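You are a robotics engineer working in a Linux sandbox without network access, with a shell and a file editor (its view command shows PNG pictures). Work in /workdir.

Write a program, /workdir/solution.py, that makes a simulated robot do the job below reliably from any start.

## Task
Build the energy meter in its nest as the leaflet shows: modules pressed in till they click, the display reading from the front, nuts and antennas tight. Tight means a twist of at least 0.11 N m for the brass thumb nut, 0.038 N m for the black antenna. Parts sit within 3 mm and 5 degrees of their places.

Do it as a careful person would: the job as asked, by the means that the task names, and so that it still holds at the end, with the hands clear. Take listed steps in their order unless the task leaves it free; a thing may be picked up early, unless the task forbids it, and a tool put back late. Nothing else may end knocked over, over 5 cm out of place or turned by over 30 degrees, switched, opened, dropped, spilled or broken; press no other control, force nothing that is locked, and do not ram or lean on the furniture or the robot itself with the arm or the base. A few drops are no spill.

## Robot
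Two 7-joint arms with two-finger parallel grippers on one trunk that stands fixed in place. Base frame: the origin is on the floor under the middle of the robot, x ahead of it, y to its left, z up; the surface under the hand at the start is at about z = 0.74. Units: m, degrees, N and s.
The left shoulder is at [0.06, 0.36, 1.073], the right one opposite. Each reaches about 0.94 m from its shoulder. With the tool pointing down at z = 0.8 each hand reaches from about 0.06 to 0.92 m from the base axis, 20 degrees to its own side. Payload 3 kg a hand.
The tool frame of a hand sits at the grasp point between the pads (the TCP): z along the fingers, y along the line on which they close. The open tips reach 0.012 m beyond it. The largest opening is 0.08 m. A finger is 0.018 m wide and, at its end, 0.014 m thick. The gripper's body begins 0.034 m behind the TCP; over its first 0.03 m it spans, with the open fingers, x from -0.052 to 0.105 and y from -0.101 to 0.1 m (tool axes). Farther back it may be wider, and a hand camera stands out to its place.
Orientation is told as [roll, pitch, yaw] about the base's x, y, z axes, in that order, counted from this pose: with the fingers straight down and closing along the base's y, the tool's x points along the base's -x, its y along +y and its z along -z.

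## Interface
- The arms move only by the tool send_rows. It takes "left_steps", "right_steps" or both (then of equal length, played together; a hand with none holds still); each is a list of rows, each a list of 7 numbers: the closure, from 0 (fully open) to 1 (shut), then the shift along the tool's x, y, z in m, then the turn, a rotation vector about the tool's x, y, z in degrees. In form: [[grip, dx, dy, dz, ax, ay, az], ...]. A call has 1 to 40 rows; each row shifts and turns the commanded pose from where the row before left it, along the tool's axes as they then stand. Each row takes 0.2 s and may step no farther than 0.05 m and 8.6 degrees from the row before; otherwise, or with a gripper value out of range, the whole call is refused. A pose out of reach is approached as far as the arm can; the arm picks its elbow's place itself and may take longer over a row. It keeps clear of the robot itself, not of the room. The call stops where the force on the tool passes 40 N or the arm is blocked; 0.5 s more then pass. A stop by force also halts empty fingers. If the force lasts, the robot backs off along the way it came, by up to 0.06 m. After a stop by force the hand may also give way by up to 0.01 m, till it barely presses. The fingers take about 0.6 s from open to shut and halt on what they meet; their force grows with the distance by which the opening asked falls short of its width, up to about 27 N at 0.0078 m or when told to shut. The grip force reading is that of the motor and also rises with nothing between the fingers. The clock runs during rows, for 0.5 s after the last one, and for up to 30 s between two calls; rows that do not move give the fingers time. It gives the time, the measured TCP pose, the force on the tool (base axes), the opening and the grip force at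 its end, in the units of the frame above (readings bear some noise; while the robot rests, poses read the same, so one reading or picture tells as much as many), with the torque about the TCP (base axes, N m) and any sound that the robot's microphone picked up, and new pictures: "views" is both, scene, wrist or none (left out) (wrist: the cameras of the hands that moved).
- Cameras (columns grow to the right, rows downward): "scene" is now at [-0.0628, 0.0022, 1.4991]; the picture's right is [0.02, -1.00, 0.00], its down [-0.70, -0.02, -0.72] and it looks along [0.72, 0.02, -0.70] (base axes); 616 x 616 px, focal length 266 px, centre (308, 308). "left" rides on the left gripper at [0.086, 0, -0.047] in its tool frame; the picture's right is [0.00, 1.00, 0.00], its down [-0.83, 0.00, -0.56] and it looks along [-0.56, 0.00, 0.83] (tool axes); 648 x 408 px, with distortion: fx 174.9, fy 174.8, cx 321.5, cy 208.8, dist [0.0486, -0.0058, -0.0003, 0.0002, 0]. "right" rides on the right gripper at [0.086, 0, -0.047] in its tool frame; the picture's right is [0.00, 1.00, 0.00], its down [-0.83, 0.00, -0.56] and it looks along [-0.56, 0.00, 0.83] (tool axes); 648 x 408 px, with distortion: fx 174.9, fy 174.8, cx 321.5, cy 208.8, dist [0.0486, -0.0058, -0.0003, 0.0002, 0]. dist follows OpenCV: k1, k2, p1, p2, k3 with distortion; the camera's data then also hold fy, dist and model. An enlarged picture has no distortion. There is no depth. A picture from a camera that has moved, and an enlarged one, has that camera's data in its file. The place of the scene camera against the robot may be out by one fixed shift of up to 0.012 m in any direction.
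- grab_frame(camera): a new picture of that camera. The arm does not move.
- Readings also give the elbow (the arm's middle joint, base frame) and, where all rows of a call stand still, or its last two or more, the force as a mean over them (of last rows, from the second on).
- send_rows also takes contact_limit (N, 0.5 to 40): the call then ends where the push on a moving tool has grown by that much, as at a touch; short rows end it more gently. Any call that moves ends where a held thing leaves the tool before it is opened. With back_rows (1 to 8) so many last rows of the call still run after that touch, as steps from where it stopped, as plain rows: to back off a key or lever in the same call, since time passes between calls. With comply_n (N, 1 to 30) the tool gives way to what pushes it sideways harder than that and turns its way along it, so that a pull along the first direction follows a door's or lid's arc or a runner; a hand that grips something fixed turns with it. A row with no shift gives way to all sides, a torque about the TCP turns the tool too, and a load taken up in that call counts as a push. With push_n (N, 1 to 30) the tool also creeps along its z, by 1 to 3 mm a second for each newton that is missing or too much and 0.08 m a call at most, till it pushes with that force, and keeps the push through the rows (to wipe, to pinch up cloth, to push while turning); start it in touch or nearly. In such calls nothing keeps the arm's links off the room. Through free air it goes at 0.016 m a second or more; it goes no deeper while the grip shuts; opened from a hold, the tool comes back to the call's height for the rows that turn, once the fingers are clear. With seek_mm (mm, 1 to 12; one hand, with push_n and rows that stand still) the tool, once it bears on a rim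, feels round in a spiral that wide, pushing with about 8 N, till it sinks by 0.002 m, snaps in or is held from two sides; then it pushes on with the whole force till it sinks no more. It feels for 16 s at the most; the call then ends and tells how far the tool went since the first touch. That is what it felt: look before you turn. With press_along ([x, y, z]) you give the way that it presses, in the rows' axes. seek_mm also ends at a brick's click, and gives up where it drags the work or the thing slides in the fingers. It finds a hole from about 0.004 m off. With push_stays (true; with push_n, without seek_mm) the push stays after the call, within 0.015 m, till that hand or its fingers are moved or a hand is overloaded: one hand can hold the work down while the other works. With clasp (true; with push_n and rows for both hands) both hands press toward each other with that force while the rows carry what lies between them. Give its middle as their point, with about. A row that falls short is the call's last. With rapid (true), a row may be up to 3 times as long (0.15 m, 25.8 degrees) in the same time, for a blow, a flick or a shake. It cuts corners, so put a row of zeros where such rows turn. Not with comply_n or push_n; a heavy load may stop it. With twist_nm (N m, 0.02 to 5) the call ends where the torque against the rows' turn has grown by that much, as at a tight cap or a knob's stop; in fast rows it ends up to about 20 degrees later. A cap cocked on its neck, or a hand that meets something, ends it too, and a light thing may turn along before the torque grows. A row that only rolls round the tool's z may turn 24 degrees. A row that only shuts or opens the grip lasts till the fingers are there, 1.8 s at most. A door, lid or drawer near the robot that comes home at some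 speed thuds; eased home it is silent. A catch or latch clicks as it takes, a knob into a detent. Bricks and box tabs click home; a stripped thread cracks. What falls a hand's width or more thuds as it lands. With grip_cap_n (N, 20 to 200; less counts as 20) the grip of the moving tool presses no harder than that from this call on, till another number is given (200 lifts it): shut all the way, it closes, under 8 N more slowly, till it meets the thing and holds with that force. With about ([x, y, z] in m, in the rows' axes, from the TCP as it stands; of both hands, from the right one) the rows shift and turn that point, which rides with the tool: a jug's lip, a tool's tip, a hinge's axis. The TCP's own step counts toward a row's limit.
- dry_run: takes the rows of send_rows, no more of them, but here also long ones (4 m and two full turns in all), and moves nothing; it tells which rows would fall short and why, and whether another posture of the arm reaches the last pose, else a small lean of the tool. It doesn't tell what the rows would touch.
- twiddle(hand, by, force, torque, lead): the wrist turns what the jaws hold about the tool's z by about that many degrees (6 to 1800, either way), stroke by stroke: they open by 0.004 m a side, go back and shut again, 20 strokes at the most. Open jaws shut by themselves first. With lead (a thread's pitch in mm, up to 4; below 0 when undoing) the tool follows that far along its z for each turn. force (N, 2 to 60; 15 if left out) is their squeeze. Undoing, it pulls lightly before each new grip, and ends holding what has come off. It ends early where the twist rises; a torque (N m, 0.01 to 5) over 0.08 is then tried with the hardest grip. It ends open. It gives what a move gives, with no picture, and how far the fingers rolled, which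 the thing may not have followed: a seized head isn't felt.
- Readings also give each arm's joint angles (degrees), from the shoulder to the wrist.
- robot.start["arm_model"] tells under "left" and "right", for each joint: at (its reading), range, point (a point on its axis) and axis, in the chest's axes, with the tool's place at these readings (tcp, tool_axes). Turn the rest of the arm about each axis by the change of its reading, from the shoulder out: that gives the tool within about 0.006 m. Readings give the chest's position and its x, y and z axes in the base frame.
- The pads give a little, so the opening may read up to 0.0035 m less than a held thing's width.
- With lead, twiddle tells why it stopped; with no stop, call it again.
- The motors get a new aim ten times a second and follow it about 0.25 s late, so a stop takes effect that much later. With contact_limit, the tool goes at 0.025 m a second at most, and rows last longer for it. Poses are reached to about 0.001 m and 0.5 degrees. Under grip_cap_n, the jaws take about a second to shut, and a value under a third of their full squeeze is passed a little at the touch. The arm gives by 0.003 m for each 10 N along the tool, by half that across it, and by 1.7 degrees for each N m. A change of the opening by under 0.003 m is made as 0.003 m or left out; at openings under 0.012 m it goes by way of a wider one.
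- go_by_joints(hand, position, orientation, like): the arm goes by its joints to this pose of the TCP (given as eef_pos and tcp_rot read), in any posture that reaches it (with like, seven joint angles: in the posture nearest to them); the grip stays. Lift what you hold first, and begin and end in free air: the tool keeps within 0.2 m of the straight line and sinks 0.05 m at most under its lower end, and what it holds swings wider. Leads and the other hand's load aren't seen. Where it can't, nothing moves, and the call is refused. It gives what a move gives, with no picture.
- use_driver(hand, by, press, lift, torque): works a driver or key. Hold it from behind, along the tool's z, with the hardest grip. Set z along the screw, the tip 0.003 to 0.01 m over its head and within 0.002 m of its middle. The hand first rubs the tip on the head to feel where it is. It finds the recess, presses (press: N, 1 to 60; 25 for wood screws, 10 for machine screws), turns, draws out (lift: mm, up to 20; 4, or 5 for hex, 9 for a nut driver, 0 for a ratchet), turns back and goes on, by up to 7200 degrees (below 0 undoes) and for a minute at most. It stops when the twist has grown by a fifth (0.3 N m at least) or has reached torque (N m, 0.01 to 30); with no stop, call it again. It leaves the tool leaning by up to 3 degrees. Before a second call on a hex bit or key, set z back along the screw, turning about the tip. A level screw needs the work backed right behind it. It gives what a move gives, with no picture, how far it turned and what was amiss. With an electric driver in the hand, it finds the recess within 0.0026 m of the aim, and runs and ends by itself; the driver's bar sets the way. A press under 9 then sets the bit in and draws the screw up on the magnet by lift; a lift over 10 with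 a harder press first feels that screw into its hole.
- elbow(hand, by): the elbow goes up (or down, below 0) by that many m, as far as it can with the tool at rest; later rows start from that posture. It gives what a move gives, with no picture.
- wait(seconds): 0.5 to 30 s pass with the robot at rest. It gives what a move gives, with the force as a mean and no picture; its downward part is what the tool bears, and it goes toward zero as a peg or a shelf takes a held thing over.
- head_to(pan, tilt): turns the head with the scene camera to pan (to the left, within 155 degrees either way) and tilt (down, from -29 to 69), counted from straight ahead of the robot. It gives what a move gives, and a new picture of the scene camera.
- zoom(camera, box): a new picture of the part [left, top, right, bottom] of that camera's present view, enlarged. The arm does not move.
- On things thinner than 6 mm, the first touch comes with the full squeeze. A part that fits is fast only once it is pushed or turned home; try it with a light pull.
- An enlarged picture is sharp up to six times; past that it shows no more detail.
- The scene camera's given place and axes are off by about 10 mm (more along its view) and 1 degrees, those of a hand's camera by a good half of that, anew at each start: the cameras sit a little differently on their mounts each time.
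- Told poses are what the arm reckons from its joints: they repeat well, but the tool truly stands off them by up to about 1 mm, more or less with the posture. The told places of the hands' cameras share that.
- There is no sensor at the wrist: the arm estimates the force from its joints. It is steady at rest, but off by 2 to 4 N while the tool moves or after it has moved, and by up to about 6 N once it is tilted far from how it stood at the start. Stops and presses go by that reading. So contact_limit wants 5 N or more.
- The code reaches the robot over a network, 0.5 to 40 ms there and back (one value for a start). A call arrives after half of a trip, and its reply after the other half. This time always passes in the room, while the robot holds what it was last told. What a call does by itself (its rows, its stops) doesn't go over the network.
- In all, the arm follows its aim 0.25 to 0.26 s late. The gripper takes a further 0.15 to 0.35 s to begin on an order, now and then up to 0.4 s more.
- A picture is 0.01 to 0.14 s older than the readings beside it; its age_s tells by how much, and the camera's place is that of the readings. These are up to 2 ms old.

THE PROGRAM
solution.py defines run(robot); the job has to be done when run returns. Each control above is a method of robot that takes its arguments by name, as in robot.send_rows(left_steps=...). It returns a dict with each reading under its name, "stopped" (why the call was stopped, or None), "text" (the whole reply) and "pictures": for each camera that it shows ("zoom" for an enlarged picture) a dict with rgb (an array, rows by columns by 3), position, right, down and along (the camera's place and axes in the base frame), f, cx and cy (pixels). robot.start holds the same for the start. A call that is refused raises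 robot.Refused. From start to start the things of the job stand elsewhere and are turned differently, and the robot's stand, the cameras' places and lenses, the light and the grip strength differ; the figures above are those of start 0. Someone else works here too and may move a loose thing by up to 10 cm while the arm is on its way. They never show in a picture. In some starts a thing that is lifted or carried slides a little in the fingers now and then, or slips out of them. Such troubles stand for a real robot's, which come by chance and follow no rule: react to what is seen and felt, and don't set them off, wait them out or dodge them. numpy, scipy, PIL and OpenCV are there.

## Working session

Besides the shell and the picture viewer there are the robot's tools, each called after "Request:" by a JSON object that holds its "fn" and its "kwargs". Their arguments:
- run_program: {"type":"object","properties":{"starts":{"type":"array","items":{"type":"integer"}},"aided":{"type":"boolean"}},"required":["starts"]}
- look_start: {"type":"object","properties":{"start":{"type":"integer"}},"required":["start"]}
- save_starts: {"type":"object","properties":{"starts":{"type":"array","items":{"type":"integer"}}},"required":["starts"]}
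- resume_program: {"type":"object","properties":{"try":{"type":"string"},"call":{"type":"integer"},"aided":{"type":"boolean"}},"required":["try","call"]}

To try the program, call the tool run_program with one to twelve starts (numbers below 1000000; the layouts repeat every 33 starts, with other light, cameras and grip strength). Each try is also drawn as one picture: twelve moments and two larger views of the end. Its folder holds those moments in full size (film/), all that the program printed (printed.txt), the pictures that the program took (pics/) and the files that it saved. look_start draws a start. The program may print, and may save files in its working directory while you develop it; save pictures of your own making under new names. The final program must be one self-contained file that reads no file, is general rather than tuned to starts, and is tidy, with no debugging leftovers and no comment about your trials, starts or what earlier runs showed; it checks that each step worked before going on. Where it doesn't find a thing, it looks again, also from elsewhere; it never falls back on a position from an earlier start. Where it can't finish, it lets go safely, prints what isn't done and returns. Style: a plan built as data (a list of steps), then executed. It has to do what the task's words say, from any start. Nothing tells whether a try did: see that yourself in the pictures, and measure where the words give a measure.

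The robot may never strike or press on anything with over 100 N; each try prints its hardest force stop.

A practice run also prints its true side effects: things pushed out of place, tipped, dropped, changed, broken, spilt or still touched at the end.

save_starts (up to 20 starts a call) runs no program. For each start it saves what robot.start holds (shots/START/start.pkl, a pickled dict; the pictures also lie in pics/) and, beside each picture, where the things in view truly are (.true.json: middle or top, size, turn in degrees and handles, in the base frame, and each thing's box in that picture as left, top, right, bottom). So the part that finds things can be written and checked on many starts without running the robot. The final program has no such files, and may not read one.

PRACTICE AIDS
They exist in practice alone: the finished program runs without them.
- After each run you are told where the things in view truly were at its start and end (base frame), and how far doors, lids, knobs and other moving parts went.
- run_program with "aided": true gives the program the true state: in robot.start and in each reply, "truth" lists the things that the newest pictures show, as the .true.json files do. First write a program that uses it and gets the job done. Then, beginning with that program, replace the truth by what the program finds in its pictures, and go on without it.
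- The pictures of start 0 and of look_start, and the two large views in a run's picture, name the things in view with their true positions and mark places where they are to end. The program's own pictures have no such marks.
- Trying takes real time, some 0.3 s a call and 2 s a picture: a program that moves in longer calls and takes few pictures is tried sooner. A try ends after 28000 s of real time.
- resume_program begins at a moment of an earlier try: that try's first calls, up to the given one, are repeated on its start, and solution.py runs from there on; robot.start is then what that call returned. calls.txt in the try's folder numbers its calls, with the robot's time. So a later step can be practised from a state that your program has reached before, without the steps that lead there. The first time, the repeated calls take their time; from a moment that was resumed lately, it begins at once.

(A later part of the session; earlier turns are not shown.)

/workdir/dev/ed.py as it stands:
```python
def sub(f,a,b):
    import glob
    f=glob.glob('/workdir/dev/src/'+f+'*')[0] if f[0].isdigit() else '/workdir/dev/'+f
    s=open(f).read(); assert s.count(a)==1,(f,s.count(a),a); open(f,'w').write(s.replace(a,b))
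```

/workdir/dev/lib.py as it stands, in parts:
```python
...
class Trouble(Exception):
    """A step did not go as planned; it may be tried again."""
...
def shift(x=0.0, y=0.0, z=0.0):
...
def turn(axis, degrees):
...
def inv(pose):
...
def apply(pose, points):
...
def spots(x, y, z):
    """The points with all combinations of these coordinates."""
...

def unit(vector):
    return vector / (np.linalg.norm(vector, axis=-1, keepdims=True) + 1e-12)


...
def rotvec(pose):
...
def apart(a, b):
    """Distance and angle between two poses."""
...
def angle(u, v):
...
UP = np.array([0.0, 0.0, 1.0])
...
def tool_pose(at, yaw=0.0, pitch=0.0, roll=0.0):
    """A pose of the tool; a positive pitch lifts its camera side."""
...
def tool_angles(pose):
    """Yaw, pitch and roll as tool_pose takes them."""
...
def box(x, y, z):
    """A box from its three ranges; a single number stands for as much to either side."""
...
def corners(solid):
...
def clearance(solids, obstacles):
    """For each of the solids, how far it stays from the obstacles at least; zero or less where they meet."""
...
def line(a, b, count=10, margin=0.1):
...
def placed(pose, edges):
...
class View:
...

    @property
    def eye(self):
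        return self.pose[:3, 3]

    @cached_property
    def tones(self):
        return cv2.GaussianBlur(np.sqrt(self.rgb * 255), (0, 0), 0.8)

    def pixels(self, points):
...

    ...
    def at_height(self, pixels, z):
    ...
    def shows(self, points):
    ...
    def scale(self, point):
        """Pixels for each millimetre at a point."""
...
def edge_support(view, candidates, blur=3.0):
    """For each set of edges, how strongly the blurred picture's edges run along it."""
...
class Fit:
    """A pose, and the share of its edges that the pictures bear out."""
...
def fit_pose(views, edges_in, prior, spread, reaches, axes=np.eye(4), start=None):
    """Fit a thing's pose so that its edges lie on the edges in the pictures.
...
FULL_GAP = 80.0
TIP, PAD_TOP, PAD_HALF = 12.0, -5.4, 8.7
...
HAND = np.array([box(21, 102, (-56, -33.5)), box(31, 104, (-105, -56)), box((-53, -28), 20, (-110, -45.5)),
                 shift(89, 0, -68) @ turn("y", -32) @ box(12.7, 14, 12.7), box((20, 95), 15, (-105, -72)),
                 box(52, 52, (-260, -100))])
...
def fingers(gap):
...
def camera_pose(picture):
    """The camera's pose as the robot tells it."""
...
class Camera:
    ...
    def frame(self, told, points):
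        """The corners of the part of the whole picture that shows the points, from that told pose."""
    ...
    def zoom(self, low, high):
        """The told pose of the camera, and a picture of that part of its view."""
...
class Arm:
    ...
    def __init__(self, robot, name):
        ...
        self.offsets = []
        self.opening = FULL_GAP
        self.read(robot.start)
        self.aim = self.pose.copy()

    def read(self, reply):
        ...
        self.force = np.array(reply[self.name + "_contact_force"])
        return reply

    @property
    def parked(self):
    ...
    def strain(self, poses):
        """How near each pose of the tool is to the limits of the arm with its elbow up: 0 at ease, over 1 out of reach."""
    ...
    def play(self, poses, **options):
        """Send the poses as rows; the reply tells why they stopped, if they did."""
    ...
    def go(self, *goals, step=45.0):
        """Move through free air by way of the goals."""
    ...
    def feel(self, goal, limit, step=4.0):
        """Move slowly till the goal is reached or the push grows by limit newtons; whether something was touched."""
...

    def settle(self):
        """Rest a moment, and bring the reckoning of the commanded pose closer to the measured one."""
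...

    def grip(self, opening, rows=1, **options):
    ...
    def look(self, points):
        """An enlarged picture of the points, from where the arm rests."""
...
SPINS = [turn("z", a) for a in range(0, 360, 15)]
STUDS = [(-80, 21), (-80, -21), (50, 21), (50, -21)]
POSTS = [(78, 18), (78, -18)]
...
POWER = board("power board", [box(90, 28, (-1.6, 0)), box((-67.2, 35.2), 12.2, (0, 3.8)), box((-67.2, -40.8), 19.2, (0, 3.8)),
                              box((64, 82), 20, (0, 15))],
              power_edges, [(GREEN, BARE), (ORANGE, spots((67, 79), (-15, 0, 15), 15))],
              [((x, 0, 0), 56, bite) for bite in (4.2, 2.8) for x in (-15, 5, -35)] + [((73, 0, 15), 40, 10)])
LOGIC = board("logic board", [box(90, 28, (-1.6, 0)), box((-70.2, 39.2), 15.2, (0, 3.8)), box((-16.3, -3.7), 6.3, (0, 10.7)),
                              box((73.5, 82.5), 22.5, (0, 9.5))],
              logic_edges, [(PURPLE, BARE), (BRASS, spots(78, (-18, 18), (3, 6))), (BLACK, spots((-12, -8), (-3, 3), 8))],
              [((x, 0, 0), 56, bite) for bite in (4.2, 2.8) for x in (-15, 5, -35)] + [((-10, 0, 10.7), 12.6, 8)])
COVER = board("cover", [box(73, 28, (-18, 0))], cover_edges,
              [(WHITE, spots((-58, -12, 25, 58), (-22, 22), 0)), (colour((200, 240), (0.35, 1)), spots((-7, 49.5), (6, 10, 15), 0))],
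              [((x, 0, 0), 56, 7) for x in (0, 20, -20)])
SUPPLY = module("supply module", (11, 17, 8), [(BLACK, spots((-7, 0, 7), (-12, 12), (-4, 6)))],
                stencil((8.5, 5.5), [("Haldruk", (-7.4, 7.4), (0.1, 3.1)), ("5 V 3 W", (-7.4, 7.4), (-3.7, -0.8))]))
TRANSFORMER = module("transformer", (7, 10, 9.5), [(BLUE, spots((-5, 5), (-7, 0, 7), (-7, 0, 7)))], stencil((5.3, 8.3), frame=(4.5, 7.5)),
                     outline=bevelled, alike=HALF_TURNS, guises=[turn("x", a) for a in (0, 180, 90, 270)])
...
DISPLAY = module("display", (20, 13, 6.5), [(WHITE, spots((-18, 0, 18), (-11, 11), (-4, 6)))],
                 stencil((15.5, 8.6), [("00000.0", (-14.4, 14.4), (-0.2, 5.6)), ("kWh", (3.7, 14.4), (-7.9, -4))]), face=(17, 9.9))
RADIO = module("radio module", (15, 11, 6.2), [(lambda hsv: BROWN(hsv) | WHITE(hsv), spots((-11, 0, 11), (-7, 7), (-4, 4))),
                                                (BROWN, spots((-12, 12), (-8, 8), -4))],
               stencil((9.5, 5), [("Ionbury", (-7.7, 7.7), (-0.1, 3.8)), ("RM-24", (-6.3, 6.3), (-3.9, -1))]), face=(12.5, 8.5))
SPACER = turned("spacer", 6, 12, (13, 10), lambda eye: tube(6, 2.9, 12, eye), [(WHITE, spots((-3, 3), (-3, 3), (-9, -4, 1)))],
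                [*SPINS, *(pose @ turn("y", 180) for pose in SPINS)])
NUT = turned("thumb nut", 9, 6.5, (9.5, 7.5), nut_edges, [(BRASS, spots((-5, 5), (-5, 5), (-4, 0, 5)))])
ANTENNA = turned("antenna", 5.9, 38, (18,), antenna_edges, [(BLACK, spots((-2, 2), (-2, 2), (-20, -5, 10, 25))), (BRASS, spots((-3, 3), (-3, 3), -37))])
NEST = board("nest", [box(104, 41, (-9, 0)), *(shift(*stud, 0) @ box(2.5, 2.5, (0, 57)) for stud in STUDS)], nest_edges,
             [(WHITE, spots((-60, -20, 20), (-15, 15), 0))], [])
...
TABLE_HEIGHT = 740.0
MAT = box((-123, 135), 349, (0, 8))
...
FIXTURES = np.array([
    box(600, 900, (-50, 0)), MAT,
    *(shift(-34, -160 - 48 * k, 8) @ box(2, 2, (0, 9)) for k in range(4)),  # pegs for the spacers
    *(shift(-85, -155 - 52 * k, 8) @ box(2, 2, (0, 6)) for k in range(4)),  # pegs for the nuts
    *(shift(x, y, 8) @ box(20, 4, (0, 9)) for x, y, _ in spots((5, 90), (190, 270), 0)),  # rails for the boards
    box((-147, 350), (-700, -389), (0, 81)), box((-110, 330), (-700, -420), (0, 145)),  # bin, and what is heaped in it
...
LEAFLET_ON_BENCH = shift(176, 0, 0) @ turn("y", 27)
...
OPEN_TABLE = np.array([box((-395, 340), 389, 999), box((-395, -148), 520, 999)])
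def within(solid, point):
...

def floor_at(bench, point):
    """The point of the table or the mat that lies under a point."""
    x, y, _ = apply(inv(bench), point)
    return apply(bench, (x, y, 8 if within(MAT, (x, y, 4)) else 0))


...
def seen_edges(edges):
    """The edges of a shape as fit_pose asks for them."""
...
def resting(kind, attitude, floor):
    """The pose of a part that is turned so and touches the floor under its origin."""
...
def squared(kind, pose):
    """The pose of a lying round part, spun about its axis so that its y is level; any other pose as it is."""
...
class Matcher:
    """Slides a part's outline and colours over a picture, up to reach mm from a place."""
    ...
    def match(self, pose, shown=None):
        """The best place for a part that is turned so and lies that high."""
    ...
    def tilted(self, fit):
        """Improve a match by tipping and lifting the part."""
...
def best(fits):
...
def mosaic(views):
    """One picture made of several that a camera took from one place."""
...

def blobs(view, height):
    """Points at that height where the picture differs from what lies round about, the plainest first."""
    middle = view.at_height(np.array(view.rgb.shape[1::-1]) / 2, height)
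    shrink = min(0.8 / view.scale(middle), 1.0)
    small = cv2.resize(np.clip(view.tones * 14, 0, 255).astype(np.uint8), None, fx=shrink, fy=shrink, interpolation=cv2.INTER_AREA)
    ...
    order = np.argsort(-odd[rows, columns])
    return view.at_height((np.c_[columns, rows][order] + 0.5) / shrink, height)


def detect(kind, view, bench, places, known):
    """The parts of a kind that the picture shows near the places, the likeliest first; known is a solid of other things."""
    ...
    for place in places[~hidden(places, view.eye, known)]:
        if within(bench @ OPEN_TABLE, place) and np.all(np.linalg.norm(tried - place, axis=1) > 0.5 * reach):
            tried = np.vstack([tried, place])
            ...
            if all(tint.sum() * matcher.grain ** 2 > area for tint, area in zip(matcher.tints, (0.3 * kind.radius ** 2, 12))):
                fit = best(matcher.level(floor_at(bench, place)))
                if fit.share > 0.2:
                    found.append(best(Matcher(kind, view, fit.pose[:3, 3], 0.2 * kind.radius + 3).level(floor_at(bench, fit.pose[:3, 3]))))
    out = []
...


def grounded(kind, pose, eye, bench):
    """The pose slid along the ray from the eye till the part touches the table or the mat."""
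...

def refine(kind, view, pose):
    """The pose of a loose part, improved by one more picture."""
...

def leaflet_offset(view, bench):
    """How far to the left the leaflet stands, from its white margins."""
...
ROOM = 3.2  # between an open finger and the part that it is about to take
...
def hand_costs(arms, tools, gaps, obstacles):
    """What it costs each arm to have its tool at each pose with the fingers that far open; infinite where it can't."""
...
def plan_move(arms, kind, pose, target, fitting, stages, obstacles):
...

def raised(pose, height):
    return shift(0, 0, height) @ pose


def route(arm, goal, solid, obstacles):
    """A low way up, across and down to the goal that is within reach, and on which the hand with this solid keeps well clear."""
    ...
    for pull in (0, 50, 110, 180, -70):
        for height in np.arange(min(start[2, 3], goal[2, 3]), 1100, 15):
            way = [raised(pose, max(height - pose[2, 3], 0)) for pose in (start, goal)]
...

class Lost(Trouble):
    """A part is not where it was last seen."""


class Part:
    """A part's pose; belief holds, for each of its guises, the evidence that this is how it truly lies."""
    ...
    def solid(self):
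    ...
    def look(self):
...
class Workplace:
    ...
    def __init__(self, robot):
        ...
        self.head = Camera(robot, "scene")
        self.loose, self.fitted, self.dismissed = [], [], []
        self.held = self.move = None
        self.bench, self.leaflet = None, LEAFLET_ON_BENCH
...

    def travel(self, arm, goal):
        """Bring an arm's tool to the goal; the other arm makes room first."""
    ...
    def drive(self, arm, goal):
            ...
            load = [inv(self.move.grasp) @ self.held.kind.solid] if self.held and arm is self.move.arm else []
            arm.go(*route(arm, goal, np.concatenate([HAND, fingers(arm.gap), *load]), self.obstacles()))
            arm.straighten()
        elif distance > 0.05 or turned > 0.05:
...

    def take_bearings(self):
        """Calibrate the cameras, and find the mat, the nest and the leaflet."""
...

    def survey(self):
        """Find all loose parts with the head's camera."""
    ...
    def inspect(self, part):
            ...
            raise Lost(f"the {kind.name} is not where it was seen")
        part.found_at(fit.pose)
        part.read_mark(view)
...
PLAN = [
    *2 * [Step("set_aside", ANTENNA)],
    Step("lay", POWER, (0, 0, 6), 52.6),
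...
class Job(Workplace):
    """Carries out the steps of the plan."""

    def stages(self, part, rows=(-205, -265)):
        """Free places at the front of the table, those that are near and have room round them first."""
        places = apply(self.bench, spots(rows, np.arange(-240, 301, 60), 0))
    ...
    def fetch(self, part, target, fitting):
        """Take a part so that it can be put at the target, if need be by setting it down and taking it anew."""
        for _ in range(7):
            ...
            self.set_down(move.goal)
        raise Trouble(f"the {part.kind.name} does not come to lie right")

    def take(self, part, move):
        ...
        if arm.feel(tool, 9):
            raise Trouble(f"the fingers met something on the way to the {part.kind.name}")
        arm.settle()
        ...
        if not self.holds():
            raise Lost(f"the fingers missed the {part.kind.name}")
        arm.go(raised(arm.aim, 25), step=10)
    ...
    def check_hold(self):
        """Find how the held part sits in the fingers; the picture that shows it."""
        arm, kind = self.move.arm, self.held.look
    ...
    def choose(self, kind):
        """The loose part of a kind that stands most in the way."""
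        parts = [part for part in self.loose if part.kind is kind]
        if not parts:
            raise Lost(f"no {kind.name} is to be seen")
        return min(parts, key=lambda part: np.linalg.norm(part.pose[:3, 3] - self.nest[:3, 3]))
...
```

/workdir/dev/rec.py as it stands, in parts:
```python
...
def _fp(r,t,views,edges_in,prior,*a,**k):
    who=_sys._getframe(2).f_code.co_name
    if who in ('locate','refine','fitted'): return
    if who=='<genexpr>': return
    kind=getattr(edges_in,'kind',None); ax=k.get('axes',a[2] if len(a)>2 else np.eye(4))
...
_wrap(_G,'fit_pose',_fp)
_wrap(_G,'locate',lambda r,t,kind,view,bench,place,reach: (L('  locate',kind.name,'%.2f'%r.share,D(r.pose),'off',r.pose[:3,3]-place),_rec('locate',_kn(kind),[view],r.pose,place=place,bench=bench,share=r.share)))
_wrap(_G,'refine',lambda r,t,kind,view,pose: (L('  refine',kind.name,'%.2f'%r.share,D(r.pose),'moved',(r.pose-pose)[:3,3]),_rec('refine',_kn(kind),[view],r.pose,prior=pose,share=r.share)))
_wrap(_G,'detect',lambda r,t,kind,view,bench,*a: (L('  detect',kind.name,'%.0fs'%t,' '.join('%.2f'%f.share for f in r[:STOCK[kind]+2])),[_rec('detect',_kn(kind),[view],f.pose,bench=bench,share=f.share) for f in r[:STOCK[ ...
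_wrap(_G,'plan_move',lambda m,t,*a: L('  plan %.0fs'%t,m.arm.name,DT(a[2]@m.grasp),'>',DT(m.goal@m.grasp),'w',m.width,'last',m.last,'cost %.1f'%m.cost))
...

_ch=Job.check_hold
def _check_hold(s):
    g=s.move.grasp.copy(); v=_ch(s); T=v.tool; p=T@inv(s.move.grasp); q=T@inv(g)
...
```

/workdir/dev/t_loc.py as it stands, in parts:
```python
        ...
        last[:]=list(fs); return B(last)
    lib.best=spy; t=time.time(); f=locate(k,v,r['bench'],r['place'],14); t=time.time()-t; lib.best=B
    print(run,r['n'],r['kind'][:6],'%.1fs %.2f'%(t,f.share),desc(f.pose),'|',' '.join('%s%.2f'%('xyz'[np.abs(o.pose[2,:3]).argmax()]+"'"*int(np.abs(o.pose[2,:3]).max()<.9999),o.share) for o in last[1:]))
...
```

View /tmp/m.png

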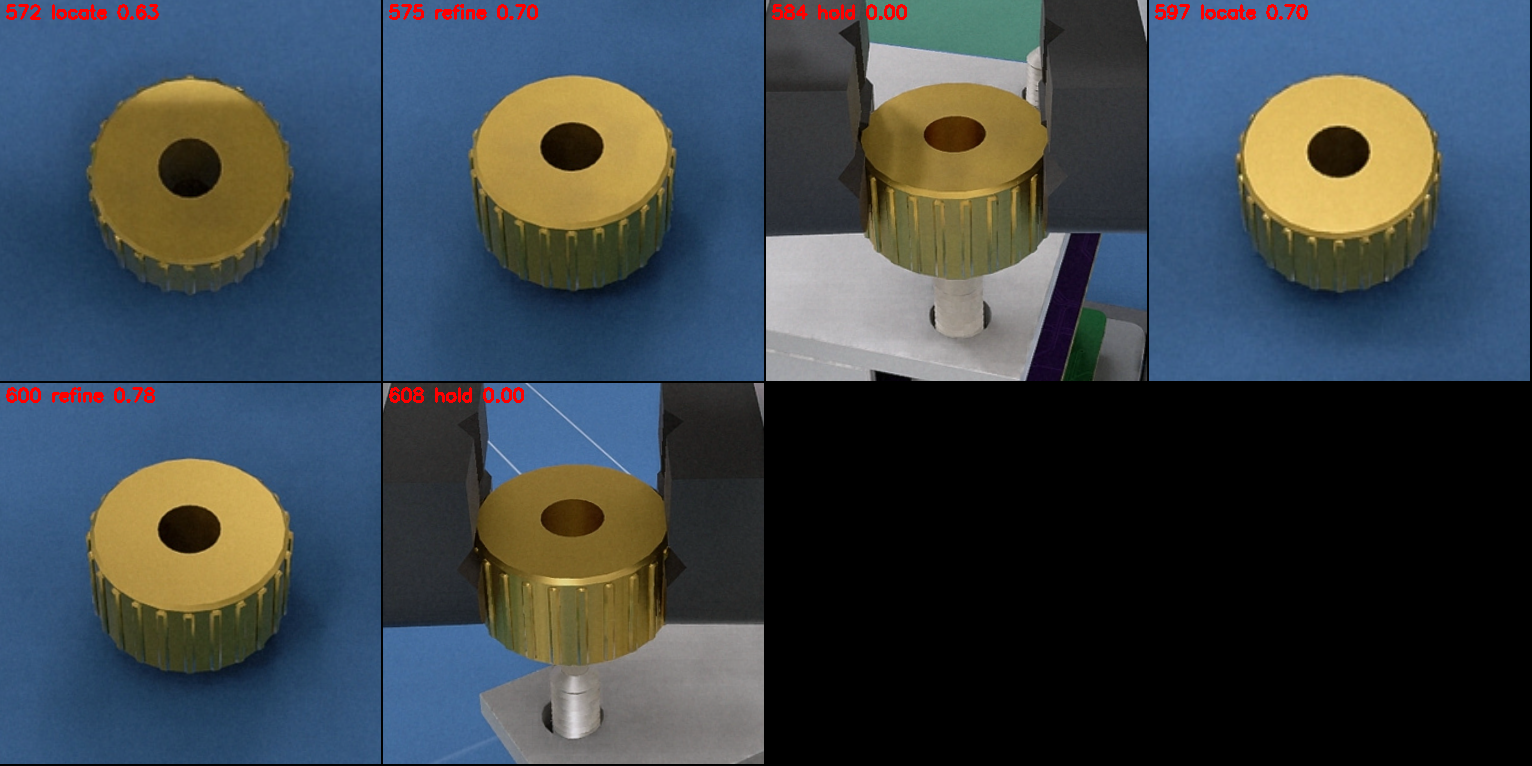

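```bash
cd /workdir/dev; ./p - <<'E'
from ed import sub
# ---- ground
sub('45','''def floor_at(bench, point):
    """The point of the table or the mat that lies under a point."""
    x, y, _ = apply(inv(bench), point)
    return apply(bench, (x, y, 8 if within(MAT, (x, y, 4)) else 0))
''','''class Ground:
    """What a loose part may lie on: the table, the mat, and the level solids on them."""

    def __init__(self, bench, *solids):
        boxes = np.concatenate([bench @ FIXTURES[:2], *solids])
        self.bench, self.into = bench, np.linalg.inv(boxes)[:, :2]
        self.tops = boxes[:, 2, 3] + np.abs(boxes[:, 2, 2])

    def heights(self, points):
        over = np.abs(self.into @ np.c_[points, np.ones(len(points))].T).max(1) <= 1
        return np.where(over, self.tops[:, None], self.tops[0]).max(0)

    def under(self, point):
        return np.r_[point[:2], self.heights(point[None])]

    def levels(self, point, reach):
        """The heights of the ground within reach of a point."""
        return np.unique(self.heights(point + reach * spots((-1, 0, 1), (-1, 0, 1), 0)))

    def places(self, view, pixels):
        """Where small things lie that the picture shows at these pixels."""
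        out = view.at_height(pixels, self.tops[0] + 8)
        for level in np.unique(self.tops):
            points = view.at_height(pixels, level + 8)
            out = np.where(self.heights(points)[:, None] >= level, points, out)
        return out
''')
sub('50','''def blobs(view, height):
    """Points at that height where the picture differs from what lies round about, the plainest first."""
    middle = view.at_height(np.array(view.rgb.shape[1::-1]) / 2, height)
''','''def blobs(view, ground):
    """Places where the picture differs from what lies round about, the plainest first."""
    middle = view.at_height(np.array(view.rgb.shape[1::-1]) / 2, ground.tops[0])
''')
sub('50','return view.at_height((np.c_[columns, rows][order] + 0.5) / shrink, height)','return ground.places(view, (np.c_[columns, rows][order] + 0.5) / shrink)')
sub('50','def detect(kind, view, bench, places, known):','def detect(kind, view, ground, places, known):')
sub('50','within(bench @ OPEN_TABLE, place)','within(ground.bench @ OPEN_TABLE, place)')
sub('50','matcher.level(floor_at(bench, place)))\n                if','matcher.level(ground.under(place)))\n                if')
sub('50','''found.append(best(Matcher(kind, view, fit.pose[:3, 3], 0.2 * kind.radius + 3).level(floor_at(bench, fit.pose[:3, 3]))))''',
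'''middle = fit.pose[:3, 3]
                    found.append(best(Matcher(kind, view, middle, 0.2 * kind.radius + 3).level(ground.under(middle))))''')
s=open('src/50_finding.py').read()
a=s.index('def grounded('); b=s.index('def refine(')
s=s[:a]+'''def grounded(kind, pose, eye, ground):
    """The pose slid along the ray from the eye till the part touches the ground."""
    ray = pose[:3, 3] - eye
    points = apply(squared(kind, pose), 0.96 * kind.hull)
    return shift(*ray * (points[:, 2] - ground.heights(points)).min() / -ray[2]) @ pose


def locate(kind, view, ground, place, reach):
    """The pose of a loose part that lies within reach mm of a place in a close picture."""
    first = best(Matcher(kind, view, place, reach).level(ground.under(place)))
    matcher = Matcher(kind, view, first.pose[:3, 3], 0.2 * kind.radius + 3)

    def fitted(pose, tilt):
        afloat = kind.flat or ground.under(pose[:3, 3])[2] > ground.tops[1] + 12
        for reaches in (matcher.grain * np.array([2.5, 1.5, 1]), (0.7, 0.5, 0.4)):
            if tilt and not afloat:
                pose = grounded(kind, pose, view.eye, ground)
            fit = fit_pose([view], seen_edges(kind.edges), pose, [9, 9, 9 if afloat else 0.6, tilt + 0.05, tilt + 0.05, 9], reaches)
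            pose = fit.pose
        return Fit(pose, fit.share * matcher.match(pose).share * (0.75 if tilt and not kind.flat else 1))

    options = [Fit(first.pose, 0)]
    for level in ground.levels(first.pose[:3, 3], 10):
        for fit in matcher.level(np.r_[place[:2], level]):
            if fit.share > 0.4 * first.share and level in ground.levels(fit.pose[:3, 3], 5):
                starts = [(fit.pose, 0), (matcher.tilted(fit).pose, 8)]
                if kind is TRANSFORMER and abs(fit.pose[2, 0]) > 0.9:
                    starts += [(pose @ turn("x", 90), tilt) for pose, tilt in starts]
                options += [fitted(*start) for start in starts]
    return best(options)


'''+s[b:]
s=s.replace('''def leaflet_offset(''','''def held_pose(kind, view, pose):
    """The pose of a part in the fingers: about the one given, unless it has slid down or swung about their closing line."""
    def slid(x, z, pitch):
        return view.tool @ shift(x, 0, z) @ shift(0, 0, 7) @ turn("y", pitch) @ shift(0, 0, -7) @ inv(view.tool)

    def fitted(x, z, pitch):
        fit = fit_pose([view], seen_edges(kind.edges), slid(0, z, pitch) @ pose, [0.6, 0.3, 1, 0.3, 0.7, 0.3], (1.5, 1, 0.6, 0.4),
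                       view.tool, slid(x, z, pitch) @ pose)
        distance, turned = apart(fit.pose, pose)
        return Fit(fit.pose, fit.share - 0.04 * min(distance + turned / 2, 4))

    edges = placed(pose, kind.edges(apply(inv(pose), view.eye)))
    edges = edges[view.shows(edges[:, :3])]
    pitches = np.arange(-20, 21) * np.degrees(1 / kind.radius)
    slides = spots(np.arange(-4, 4.1) if kind.flat else 0, np.arange(-3, 8, 0.7), pitches[np.abs(pitches) < 21])
    support = edge_support(view, np.array([placed(slid(*slide), edges) for slide in slides]), max(0.4 * view.scale(pose[:3, 3]), 1.5))
    return best(fitted(*slide) for slide in [(0, 0, 0), (-1.5, 0, 0), (1.5, 0, 0), *slides[np.argsort(-support)[:4]]])


def leaflet_offset(''')
open('src/50_finding.py','w').write(s)

# ---- arm
sub('30','''        self.opening = FULL_GAP
        self.read''','''        self.opening, self.clicked = FULL_GAP, False
        self.read''')
sub('30','''        return reply

    @property''','''        self.clicked |= "snap" in str(reply.get("heard"))
        return reply

    @property''')
sub('30','''    def settle(self):''','''    def push(self, force, **options):
        """Push along the tool with that many newtons, then draw back till the push is gone."""
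        self.play([self.aim] * (3 if options else 15), push_n=force, **options)
        for _ in range(3):
            if self.force[2] > 5:
                back = 0.5 * self.force[2]
                self.play([raised(self.aim, share * back) for share in (0.3, 0.7, 1, 1)])
                self.settle()
        self.aim = self.pose.copy()

    def twist(self, degrees, torque, lead):
        """Turn what is between the fingers, stroke by stroke; how far they rolled, and whether the torque was reached."""
        reply = self.read(self.robot.twiddle(hand=self.name, by=degrees, force=15, torque=torque, lead=lead))
        self.aim, self.opening = self.pose.copy(), self.gap
        return reply.get("fingers rolled", 0), "torque" in str(reply["stopped"])

    def settle(self):''')
sub('60','''def raised(pose, height):
    return shift(0, 0, height) @ pose


''','')
sub('10','''def unit(''','''def raised(pose, height):
    return shift(0, 0, height) @ pose


def unit(''')
sub('60','def route(arm, goal, solid, obstacles):','def route(arm, goal, solid, obstacles, lowest):')
sub('60','np.arange(min(start[2, 3], goal[2, 3]), 1100, 15)','np.arange(max(min(start[2, 3], goal[2, 3]), lowest), 1150, 15)')

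# ---- workplace
s=open('src/70_workplace.py').read()
s=s.replace('''class Lost(Trouble):
    """A part is not where it was last seen."""


''','')
s=s.replace('''        self.loose, self.fitted, self.dismissed = [], [], []
''','''        self.loose, self.fitted, self.last_seen, self.doubts = [], [], {}, 0
''')
s=s.replace('''    def travel(self, arm, goal):''','''    def ground(self, but=None):
        solids = [part.solid for part in self.fitted + [part for part in self.loose if part.kind.flat and part is not but]]
        return Ground(self.bench, self.nest @ NEST.solid[:1], *solids)

    def missing(self, kind):
        return STOCK[kind] - sum(part.kind is kind for part in self.loose + self.fitted)

    def lose(self, part, place):
        """Strike a part that is not where it should be off the list, and note where to look for it."""
        self.loose = [other for other in self.loose if other is not part]
        self.last_seen[part.kind] = self.ground().under(place)
        self.held = None
        self.doubts += 1

    def travel(self, arm, goal):''')
s=s.replace('''            arm.go(*route(arm, goal, np.concatenate([HAND, fingers(arm.gap), *load]), self.obstacles()))
''','''            lowest = self.bench[2, 3] + 110 if distance > 120 and not load else 0
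            way = route(arm, goal, np.concatenate([HAND, fingers(arm.gap), *load]), self.obstacles(), lowest)
            arm.go(*way, step=30 if load else 45)
''')
a=s.index('    def survey(self):'); b=s.index('        part.found_at(fit.pose)')
s=s[:a]+'''    def overview(self):
        """A sharp picture of the whole table from the head's camera."""
        self.park()
        told = camera_pose(self.head.lens)
        tiles = [self.bench @ shift(x, y, 0) @ box(185, 165, 0) for x, y, _ in spots((-210, 140), (-290, 0, 290), 0)]
        return mosaic([self.head.zoom(*self.head.frame(told, corners(tile)))[1] for tile in tiles])

    def survey(self):
        """Find the leaflet and all loose parts."""
        view, ground = self.overview(), Ground(self.bench)
        self.leaflet = shift(0, leaflet_offset(view, self.bench), 0) @ LEAFLET_ON_BENCH
        self.loose, places = [], blobs(view, ground)
        for kind, count in STOCK.items():
            self.loose += [Part(kind, fit.pose) for fit in detect(kind, view, ground, places, self.obstacles()[2:])[:count]]

    def lookouts(self, place):
        """Pictures in which to search: round a place if one is given, then of all the table, from the head and from the hands."""
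        def from_above(point, yaw, slant):
            arm = self.visit(self.handiest(point), point, 330, yaw, slant)
            return arm.look(corners(shift(*point) @ box(140, 140, 0)))

        if place is not None:
            yield from_above(place, 0, 15)
        yield self.overview()
        if place is not None:
            yield from_above(place, 150, 30)
        for point in apply(self.bench, spots((0, 220, -250), (-270, 0, 270), 0)):
            yield from_above(point, 0, 10)

    def search(self, kind):
        """Look for a missing part till one stands up to a close look."""
        tried = [part.pose[:3, 3] for part in self.loose + self.fitted if part.kind is kind]
        known = np.reshape(tried, (-1, 3))
        for view in self.lookouts(self.last_seen.pop(kind, None)):
            ground = self.ground()
            fits = [fit for fit in detect(kind, view, ground, blobs(view, ground), self.obstacles()[2:]) if fit.share > 0.4 * kind.clear
                    and all(np.linalg.norm(np.cross(unit(fit.pose[:3, 3] - view.eye), place - view.eye)) > 8 for place in tried)]
            for fit in fits[:3]:
                part = Part(kind, fit.pose)
                if self.recognize(part) and np.all(np.linalg.norm(known - part.pose[:3, 3], axis=1) > 10):
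                    self.loose.append(part)
                    return
                tried.append(fit.pose[:3, 3])

    def handiest(self, place):
        """The arms, first the one that gets to a place with more ease."""
        return sorted(self.arms, key=lambda arm: arm.strain(tool_pose(place)[None])[0] - 0.001 * arm.side * place[1] + 0.4 * arm.parked)

    def recognize(self, part):
        """Find a loose part's pose from close by; whether it is there."""
        kind, place = part.kind, part.pose[:3, 3]
        arm = self.visit(self.handiest(place), place, 130 + kind.radius, 70 * self.doubts, 45 if kind is ANTENNA else 28, part)
        view = self.picture(arm, corners(shift(*place) @ box(*3 * [0.8 * kind.radius + 14])), part)
        fit = locate(kind, view, self.ground(part), place, 14)
        if fit.share < 0.4 * kind.clear:
            return False
        part.found_at(fit.pose)
        part.read_mark(view)
        return True

    def inspect(self, part):
        """Find a loose part's pose, and the side with its mark."""
        if not self.recognize(part):
            self.lose(part, part.pose[:3, 3])
            raise Trouble(f"the {part.kind.name} is not where it was seen")
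        for i in np.argsort(-part.belief, kind="stable"):
            top, place = (part.frame @ part.kind.guises[i])[:3, 2], part.pose[:3, 3]
            if not part.sure and abs(top[2]) < 0.7:
                yaw = np.degrees(np.arctan2(-top[1], -top[0]))
                self.look_again(self.visit(self.handiest(place), place, 130 + part.kind.radius, yaw, 52, part), part)

    def close_up(self, arm, part):
        return self.picture(arm, corners(part.pose @ box(*(np.abs(part.kind.hull).max(0) + 7))), part)

    def look_again(self, arm, part):
        """Improve what is known of a loose part by a picture from where the arm rests."""
        view = self.close_up(arm, part)
        fit = refine(part.look, view, part.pose)
        if fit.share < 0.4 * part.kind.clear:
            self.lose(part, part.pose[:3, 3])
            raise Trouble(f"the {part.kind.name} has been moved")
        part.pose = fit.pose
        part.read_mark(view)


'''
open('src/70_workplace.py','w').write(s)
sub('40','''    @cached_property
    def hull(self):''','''    @property
    def clear(self):
        """How well such a part matches a picture that shows it clearly."""
        return 0.33 if self.flat else 0.6

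    @cached_property
    def hull(self):''')
E
cat > src/80_job.py <<'E'
# ---------------------------------------------------------------- the job

@dataclass
class Step:
    """What is done with a part: its place in the nest's frame, how far above that it first meets the meter, and its thread."""
    action: str
    kind: Kind = None
    at: tuple = None
    entry: float = 0.0
    torque: float = 0.0
    lead: float = 0.0

    def __str__(self):
        return f"{self.action.replace('_', ' ')} {self.kind.name if self.kind else ''}".strip()


PLAN = [
    Step("take_bearings"),
    Step("survey"),
    Step("set_aside", ANTENNA),
    Step("lay", POWER, (0, 0, 6.4), 52.2),
    Step("press", SUPPLY, (-54, 0, 14.4), 4.5),
    *(Step("press", TRANSFORMER, (x, 0, 15.9), 4.5) for x in (-22, 2, 26)),
    *(Step("lay", SPACER, (*stud, 18.4), 50.6) for stud in STUDS),
    Step("lay", LOGIC, (0, 0, 32), 26.6),
    Step("press", DISPLAY, (-48, 0, 38.5), 4.5),
    Step("press", RADIO, (22, 0, 38.2), 4.5),
    Step("lay", COVER, (-15, 0, 50), 25),
    *(Step("screw", NUT, (*stud, 56.5), 7, 0.11, 0.8) for stud in STUDS),
    *(Step("screw", ANTENNA, (*post, 73), 6.5, 0.038, 0.7) for post in POSTS),
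]
HOVER = 40.0
TRIES = 7


class Job(Workplace):
    """Carries out the steps of the plan."""

    def stages(self, part, rows=(-205, -265)):
        """Free places at the front of the table, those that are near and have room round them first."""
        places = apply(self.bench, spots(rows, np.arange(-240, 301, 60), 0))
        others = np.concatenate([other.solid for other in self.loose if other is not part] + [self.nest @ NEST.solid])
        room = [clearance(np.array([[shift(*place) @ box(half, half, (2, 40))] for place in places]), others)
                for half in (part.kind.radius + 25, 75, 105)]
        cost = np.linalg.norm(places - part.pose[:3, 3], axis=1) - 4 * (np.maximum(room[1], 0) + np.maximum(room[2], 0))
        return [places[i] for i in np.argsort(cost) if room[0][i] > 0]

    def choose(self, kind):
        """The loose part of a kind that stands most in the way."""
        if self.missing(kind):
            self.search(kind)
        parts = [part for part in self.loose if part.kind is kind]
        if not parts:
            raise Trouble(f"no {kind.name} is to be seen")
        return min(parts, key=lambda part: np.linalg.norm(part.pose[:3, 3] - self.nest[:3, 3]))

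    def fetch(self, part, target, fitting):
        """Take a part so that it can be put at the target, if need be by setting it down and taking it anew."""
        for _ in range(9):
            self.inspect(part)
            stages, obstacles = self.stages(part)[:4], self.obstacles(part)
            move = plan_move(self.arms, part.kind, part.pose, target, fitting, stages, obstacles)
            if move.cost == np.inf:
                move = plan_rough_move(self.arms, part.kind, part.pose, stages[:2], obstacles)
            if self.reach_for(part, move):
                self.take(part, move)
                if move.last:
                    return
                self.set_down(move.goal)
        raise Trouble(f"the {part.kind.name} does not come to lie right")

    def reach_for(self, part, move):
        """Bring the open fingers over a part; whether it lies the way round that the move was planned for."""
        arm, guise = move.arm, part.belief.argmax()
        arm.opening = min(move.width + 2 * ROOM, FULL_GAP)
        self.travel(arm, raised(part.pose @ move.grasp, HOVER))
        arm.settle()
        self.look_again(arm, part)
        return part.belief.argmax() == guise

    def take(self, part, move):
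        arm, tool = move.arm, part.pose @ move.grasp
        arm.go(raised(tool, HOVER - 3))
        if arm.feel(tool, 9):
            raise Trouble(f"the fingers met something on the way to the {part.kind.name}")
        arm.settle()
        move.grasp = inv(part.pose) @ arm.pose
        arm.grip(0, rows=3)
        self.held, self.move = part, move
        if not self.holds():
            raise Trouble(f"the fingers missed the {part.kind.name}")
        arm.go(raised(arm.aim, 25), step=10)
        if not move.rough and not -4 < arm.gap - move.width < 1.5:
            move.rough = True
            raise Trouble(f"the {part.kind.name} sits askew in the fingers")

    def holds(self):
        return self.move.arm.gap > 3

    def check_hold(self):
        """Find how the held part sits in the fingers; the picture that shows it."""
        arm, part = self.move.arm, self.held
        if not self.holds():
            raise Trouble(f"the {part.kind.name} has slipped from the fingers")
        view = self.picture(arm, corners(arm.pose @ inv(self.move.grasp) @ box(*(np.abs(part.kind.hull).max(0) + 7))))
        fit = held_pose(part.look, view, view.tool @ inv(self.move.grasp))
        if fit.share < 0.25:
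            self.move.rough = True
            raise Trouble(f"the {part.kind.name} sits askew in the fingers")
        self.move.grasp = inv(fit.pose) @ view.tool
        return view

    def release(self):
        arm, part = self.move.arm, self.held
        part.pose = arm.pose @ inv(self.move.grasp)
        self.held = None
        arm.grip(min(max(self.move.width, arm.gap) + 2 * ROOM, FULL_GAP), rows=3)
        arm.go(raised(arm.aim, 25), step=10)

    def set_down(self, goal):
        move = self.move
        self.travel(move.arm, raised(goal @ move.grasp, 20))
        move.arm.settle()
        if not move.rough:
            self.check_hold()
        move.arm.feel(raised(goal @ move.grasp, -3 if move.rough else -0.8), 6, step=2)
        if not self.holds():
            raise Trouble(f"the {self.held.kind.name} has slipped from the fingers")
        self.release()

    def put_back(self):
        """Lay the held part on a stage, the way up that it lay when it was taken."""
        part, move = self.held, self.move
        goals = np.array([resting(part.kind, spin @ squared(part.kind, part.pose), floor) @ inv(squared(part.kind, part.pose)) @ part.pose
                          for floor in self.stages(part) for spin in SPINS[::2]])
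        costs = hand_costs([move.arm], goals @ move.grasp, np.full(len(goals), move.width + 2 * ROOM), self.obstacles())[0]
        self.set_down(goals[np.argmin(costs + np.arange(len(goals)) / 120)])

    def set_aside(self, step):
        """Stand the antennas well away from everything else, for near the nest they block the hands."""
        while np.linalg.norm((part := self.choose(step.kind)).pose[:3, 3] - self.nest[:3, 3]) < 190:
            others = np.array([other.pose[:3, 3] for other in self.loose if other is not part] + [apply(self.bench, (-200, -180, 0))])
            places = [place for place in self.stages(part, (-245, -295))
                      if min(arm.strain(tool_pose(place + 70 * UP)[None])[0] for arm in self.arms) < 0.3]
            place = max(places, key=lambda place: np.linalg.norm(others - place, axis=1).min())
            self.fetch(part, resting(step.kind, np.eye(4), place), False)
            self.set_down(self.move.goal)

    def approaches(self, step):
        """Fetch a part and, a few times over, hold it just above its place; each time, the tool's pose at which it is home."""
        base = Part(NEST, self.nest)
        if step.action == "press" or step.kind is ANTENNA:
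            base = [part for part in self.fitted if part.kind in (POWER, LOGIC)][-1]
        target = base.pose @ shift(0, 0, -(inv(self.nest) @ base.pose)[2, 3]) @ shift(*step.at)
        self.fetch(self.choose(step.kind), target, True)
        for _ in range(3):
            home = self.align(step, base)
            yield home
            self.move.arm.go(raised(home, step.entry + 5), step=10)
        raise Trouble(f"the {step.kind.name} does not go into its place")

    def align(self, step, base):
        """Bring the held part over its place on the base, by pictures of both; the tool's pose at which it is home."""
        move, arm, pose, views = self.move, self.move.arm, base.pose, []
        place, whole = inv(base.pose) @ move.goal, box(97, 34, (0, 57 * (base.kind is NEST)))

        def noted(view):
            view.screen = np.concatenate([view.screen, view.tool @ inv(move.grasp) @ step.kind.solid])
            return view

        if step.kind.flat:
            self.travel(arm, shift(*self.bench[:3, :3] @ (-110, 0, step.entry + 20)) @ move.goal @ move.grasp)
            arm.settle()
            self.check_hold()
            views.append(noted(self.picture(arm, corners(pose @ whole))))
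        for _ in range(3):
            self.travel(arm, raised(pose @ place @ move.grasp, step.entry + 6))
            arm.settle()
            seen = [noted(self.check_hold())] + (views or [noted(self.picture(arm, corners(pose @ whole)))])
            pose = fit_pose(seen, seen_edges(base.kind.edges), base.pose, [1.5, 1.5, 1, 0.1, 0.1, 0.5], (2.5, 1.5, 1, 0.6, 0.4)).pose
            home = pose @ place @ move.grasp
            if angle(home[:3, 2], -UP) > 4 or step.kind.round and np.linalg.norm((home - pose @ place)[:2, 3]) > 2:
                raise Trouble(f"the {step.kind.name} has turned in the fingers")
            if apart(arm.pose, raised(home, step.entry + 6))[0] < 3:
                break
        arm.go(raised(home, step.entry + 4))
        arm.settle()
        return home

    def count_in(self, part):
        """Count a part as fitted if the hand's camera shows it in its place."""
        arm = self.move.arm
        arm.settle()
        fit = refine(part.look, self.close_up(arm, part), part.pose)
        if fit.share < 0.2 * part.kind.clear:
            raise Trouble(f"the {part.kind.name} is not seen in its place")
        self.loose.remove(part)
        self.fitted.append(part)

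    def lay(self, step):
        """Lower a part over the studs till it rests on what is under it."""
        for attempt, home in enumerate(self.approaches(step)):
            arm, part = self.move.arm, self.held
            stuck = arm.feel(raised(home, step.entry - 5), 10, step=1.5) or arm.feel(raised(home, -1), 10)
            if stuck and attempt and self.holds() and arm.pose[2, 3] - home[2, 3] > 2.5:
                arm.push(10, seek_mm=3)
            arm.settle()
            if not self.holds():
                raise Trouble(f"the {step.kind.name} has slipped from the fingers")
            if arm.pose[2, 3] - home[2, 3] < 2.5:
                self.release()
                return self.count_in(part)

    def press(self, step):
        """Press a module into its socket till it clicks: in the fingers, and failing that with their tips."""
        for home in self.approaches(step):
            arm, part = self.move.arm, self.held
            arm.clicked = False
            arm.feel(home, 7, step=1)
            arm.push(28, seek_mm=3)
            if arm.clicked or arm.pose[2, 3] - home[2, 3] < 2:
                self.release()
                if not arm.clicked:
                    self.press_top(arm, part)
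                return self.count_in(part)

    def press_top(self, arm, part):
        top = raised(part.pose, part.kind.hull[:, 2].max() + TIP)[:3, 3]
        touching = tool_pose(top, tool_angles(arm.aim)[0])
        arm.opening = 2
        arm.go(raised(touching, 8), step=4)
        arm.feel(raised(touching, -3), 7, step=1.5)
        arm.push(32)
        arm.go(raised(arm.aim, 25), step=10)
        if not arm.clicked:
            raise Trouble(f"the {part.kind.name} does not click")

    def screw(self, step):
        """Set a nut or an antenna on its thread and turn it till it is tight."""
        home = next(self.approaches(step))
        arm, part = self.move.arm, self.held
        arm.feel(home, 5, step=1)
        arm.push(8, seek_mm=2)
        if not self.holds():
            raise Trouble(f"the {step.kind.name} has slipped from the fingers")
        start, rolled, self.held = arm.pose[:3, 3], 0, None
        part.pose = home @ inv(self.move.grasp)
        for _ in range(7):
            turned, tight = arm.twist(900, 1.4 * step.torque, step.lead)
            rolled += turned
            if tight and turned < 100:
                arm.go(raised(arm.aim, 25), step=10)
                return self.count_in(part)
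            height = max(start[2] - step.lead * rolled / 360, home[2, 3])
            arm.go(tool_pose((*arm.aim[:2, 3], height), tool_angles(arm.aim)[0]))
        raise Trouble(f"the {step.kind.name} does not get tight")

    def recover(self):
        """Lift the hands clear, and lay down what is still held."""
        for arm in self.arms:
            if not arm.parked:
                arm.settle()
                if self.held and arm is self.move.arm and not self.holds():
                    self.lose(self.held, arm.pose[:3, 3])
                arm.go(raised(arm.aim, np.clip(TABLE_HEIGHT + 120 - arm.aim[2, 3], 5, 60)), step=15)
        if self.held:
            self.put_back()

    def carry_out(self, step):
        """Do a step, and after trouble try it again; whether it got done."""
        self.doubts, action = 0, getattr(self, step.action)
        for attempt in range(TRIES):
            try:
                if attempt:
                    self.recover()
                action(*[step] * bool(step.kind))
                return True
            except Exception as trouble:
                print(f"{step}: {trouble}")
        return False

    def withdraw(self):
        """Leave the work with empty hands."""
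        for attempt in range(3):
            try:
                if attempt or self.held:
                    self.recover()
                return self.park()
            except Exception as trouble:
                print(f"withdraw: {trouble}")


def run(robot):
    job = Job(robot)
    undone = list(itertools.dropwhile(job.carry_out, PLAN))
    job.withdraw()
    print("Not done: " + ", ".join(map(str, undone)) if undone else "The meter is built.")
E
./p - <<'E'
from ed import sub
s=open('/workdir/dev/rec.py').read()
s=s[:s.index('\n_ch=Job.check_hold')]
s=s.replace("if who in ('locate','refine','fitted'): return\n    if who=='<genexpr>': return","if who in ('locate','refine','fitted','<genexpr>'): return")
s=s.replace("kind,view,bench,place,reach:","kind,view,ground,place,reach:").replace("place=place,bench=bench","place=place,bench=ground.bench")
s=s.replace("kind,view,bench,*a:","kind,view,ground,*a:").replace("f.pose,bench=bench","f.pose,bench=ground.bench")
s=s.replace("L('  refine',kind.name","L('  '+_sys._getframe(2).f_code.co_name[:8].replace('look_aga','refine'),kind.name")
s+='''
_wrap(_G,'held_pose',lambda r,t,kind,v,q: (L('  hold',kind.name,'%.2f'%r.share,D(r.pose),'moved',(r.pose-q)[:3,3]@v.tool[:3,:3],rotvec(r.pose@inv(q))@v.tool[:3,:3]),_rec('hold',_kn(kind),[v],r.pose,prior=q,share=r.share)))
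_wrap(Job,'align',lambda h,t,job,*a: (setattr(job,'home',h),L('  home',DT(h))))
_wrap(Arm,'push',lambda r,t,arm,*a,**k: L('  pushed',arm.pose[:3,3],arm.force,arm.clicked))
_print=print
def print(*a):
    e=_sys.exc_info()[1]; _print(*a)
    L('!!',*a,'' if e is None or isinstance(e,Trouble) else _tb.format_exc()[-700:].replace('\\n','\\n!!'))
def steps(job,i0,i1):
    for i,step in list(enumerate(PLAN))[i0:i1]:
        snap(job,i); L('STEP',i,step)
        if not job.carry_out(step): L('!! GAVE UP',i); return False
    snap(job,min(i1,len(PLAN))); return True
'''
open('/workdir/dev/rec.py','w').write(s)
E
cat > d_res.py <<'E'
def run(robot):
    robot=Rec(robot); job=unsnap('/workdir/runs/@RUN@/state_@I@.pkl')
    steps(job,@I@,@J@); job.withdraw()
E
cat > d_all.py <<'E'
def run(robot):
    job=Job(Rec(robot)); L('RESULT',steps(job,0,@J@)); job.withdraw()
E
./build.sh; python3 -m pyflakes lib.py 2>&1 | head; sed -i "s/r\['bench'\]/Ground(r['bench'])/" t_loc.py; ./p t_loc.py 018_start0 NUT,SPACER,DISPLAY,COVER,LOGIC | cut -c1-170
```

```text
python3.13: No module named pyflakes
018_start0 353 SPACER 0.2s 0.69 [ 472.8 -211.6  752. ] yaw 0.0 tilt 0.0 | z0.69 z0.49 x0.08 x'0.05
018_start0 378 SPACER 0.2s 0.61 [ 714.1 -331.2  759.9] yaw -0.0 tilt 0.0 | z0.61 z'0.55 x0.16 x'0.12
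018_start0 405 SPACER 0.2s 0.59 [ 834.2 -285.2  752. ] yaw -0.0 tilt 0.0 | z0.59 z0.41 x0.19 x'0.13
018_start0 427 SPACER 0.3s 0.69 [ 674.5 -352.1  759.9] yaw -0.0 tilt 0.0 | z0.69 z'0.50 x0.19 x'0.15
018_start0 444 SPACER 0.2s 0.66 [ 439.3 -190.2  752. ] yaw -0.0 tilt 0.0 | z0.66 z'0.44 x0.11 x'0.04
018_start0 469 LOGIC 0.4s 0.38 [599.3 211.1 755.4] yaw 32.6 tilt 4.5 | z0.14 z'0.38
018_start0 494 DISPLA 0.4s 0.78 [ 673.8 -175.5  754.5] yaw 125.7 tilt 0.0 | z0.78 z0.59 y0.17 y'0.19
018_start0 547 COVER 0.2s 0.64 [502.8  -0.3 763. ] yaw 59.0 tilt 3.5 | z0.35 z'0.64
018_start0 572 NUT 0.2s 0.64 [ 559.7 -165.7  754.2] yaw -0.0 tilt 0.0 | z0.64 z'0.53 x0.28 x'0.21
018_start0 597 NUT 0.2s 0.70 [ 559.8 -217.6  754.1] yaw -0.0 tilt 0.0 | z0.70 z'0.49 x0.31 x0.24
018_start0 622 NUT 0.2s 0.68 [ 559.8 -268.7  754.4] yaw -0.0 tilt 0.0 | z0.68 z0.54 x0.18 x'0.23
018_start0 647 NUT 0.2s 0.72 [ 560.3 -321.   754.4] yaw 0.0 tilt 0.0 | z0.72 z'0.46 x0.28 x'0.23
```

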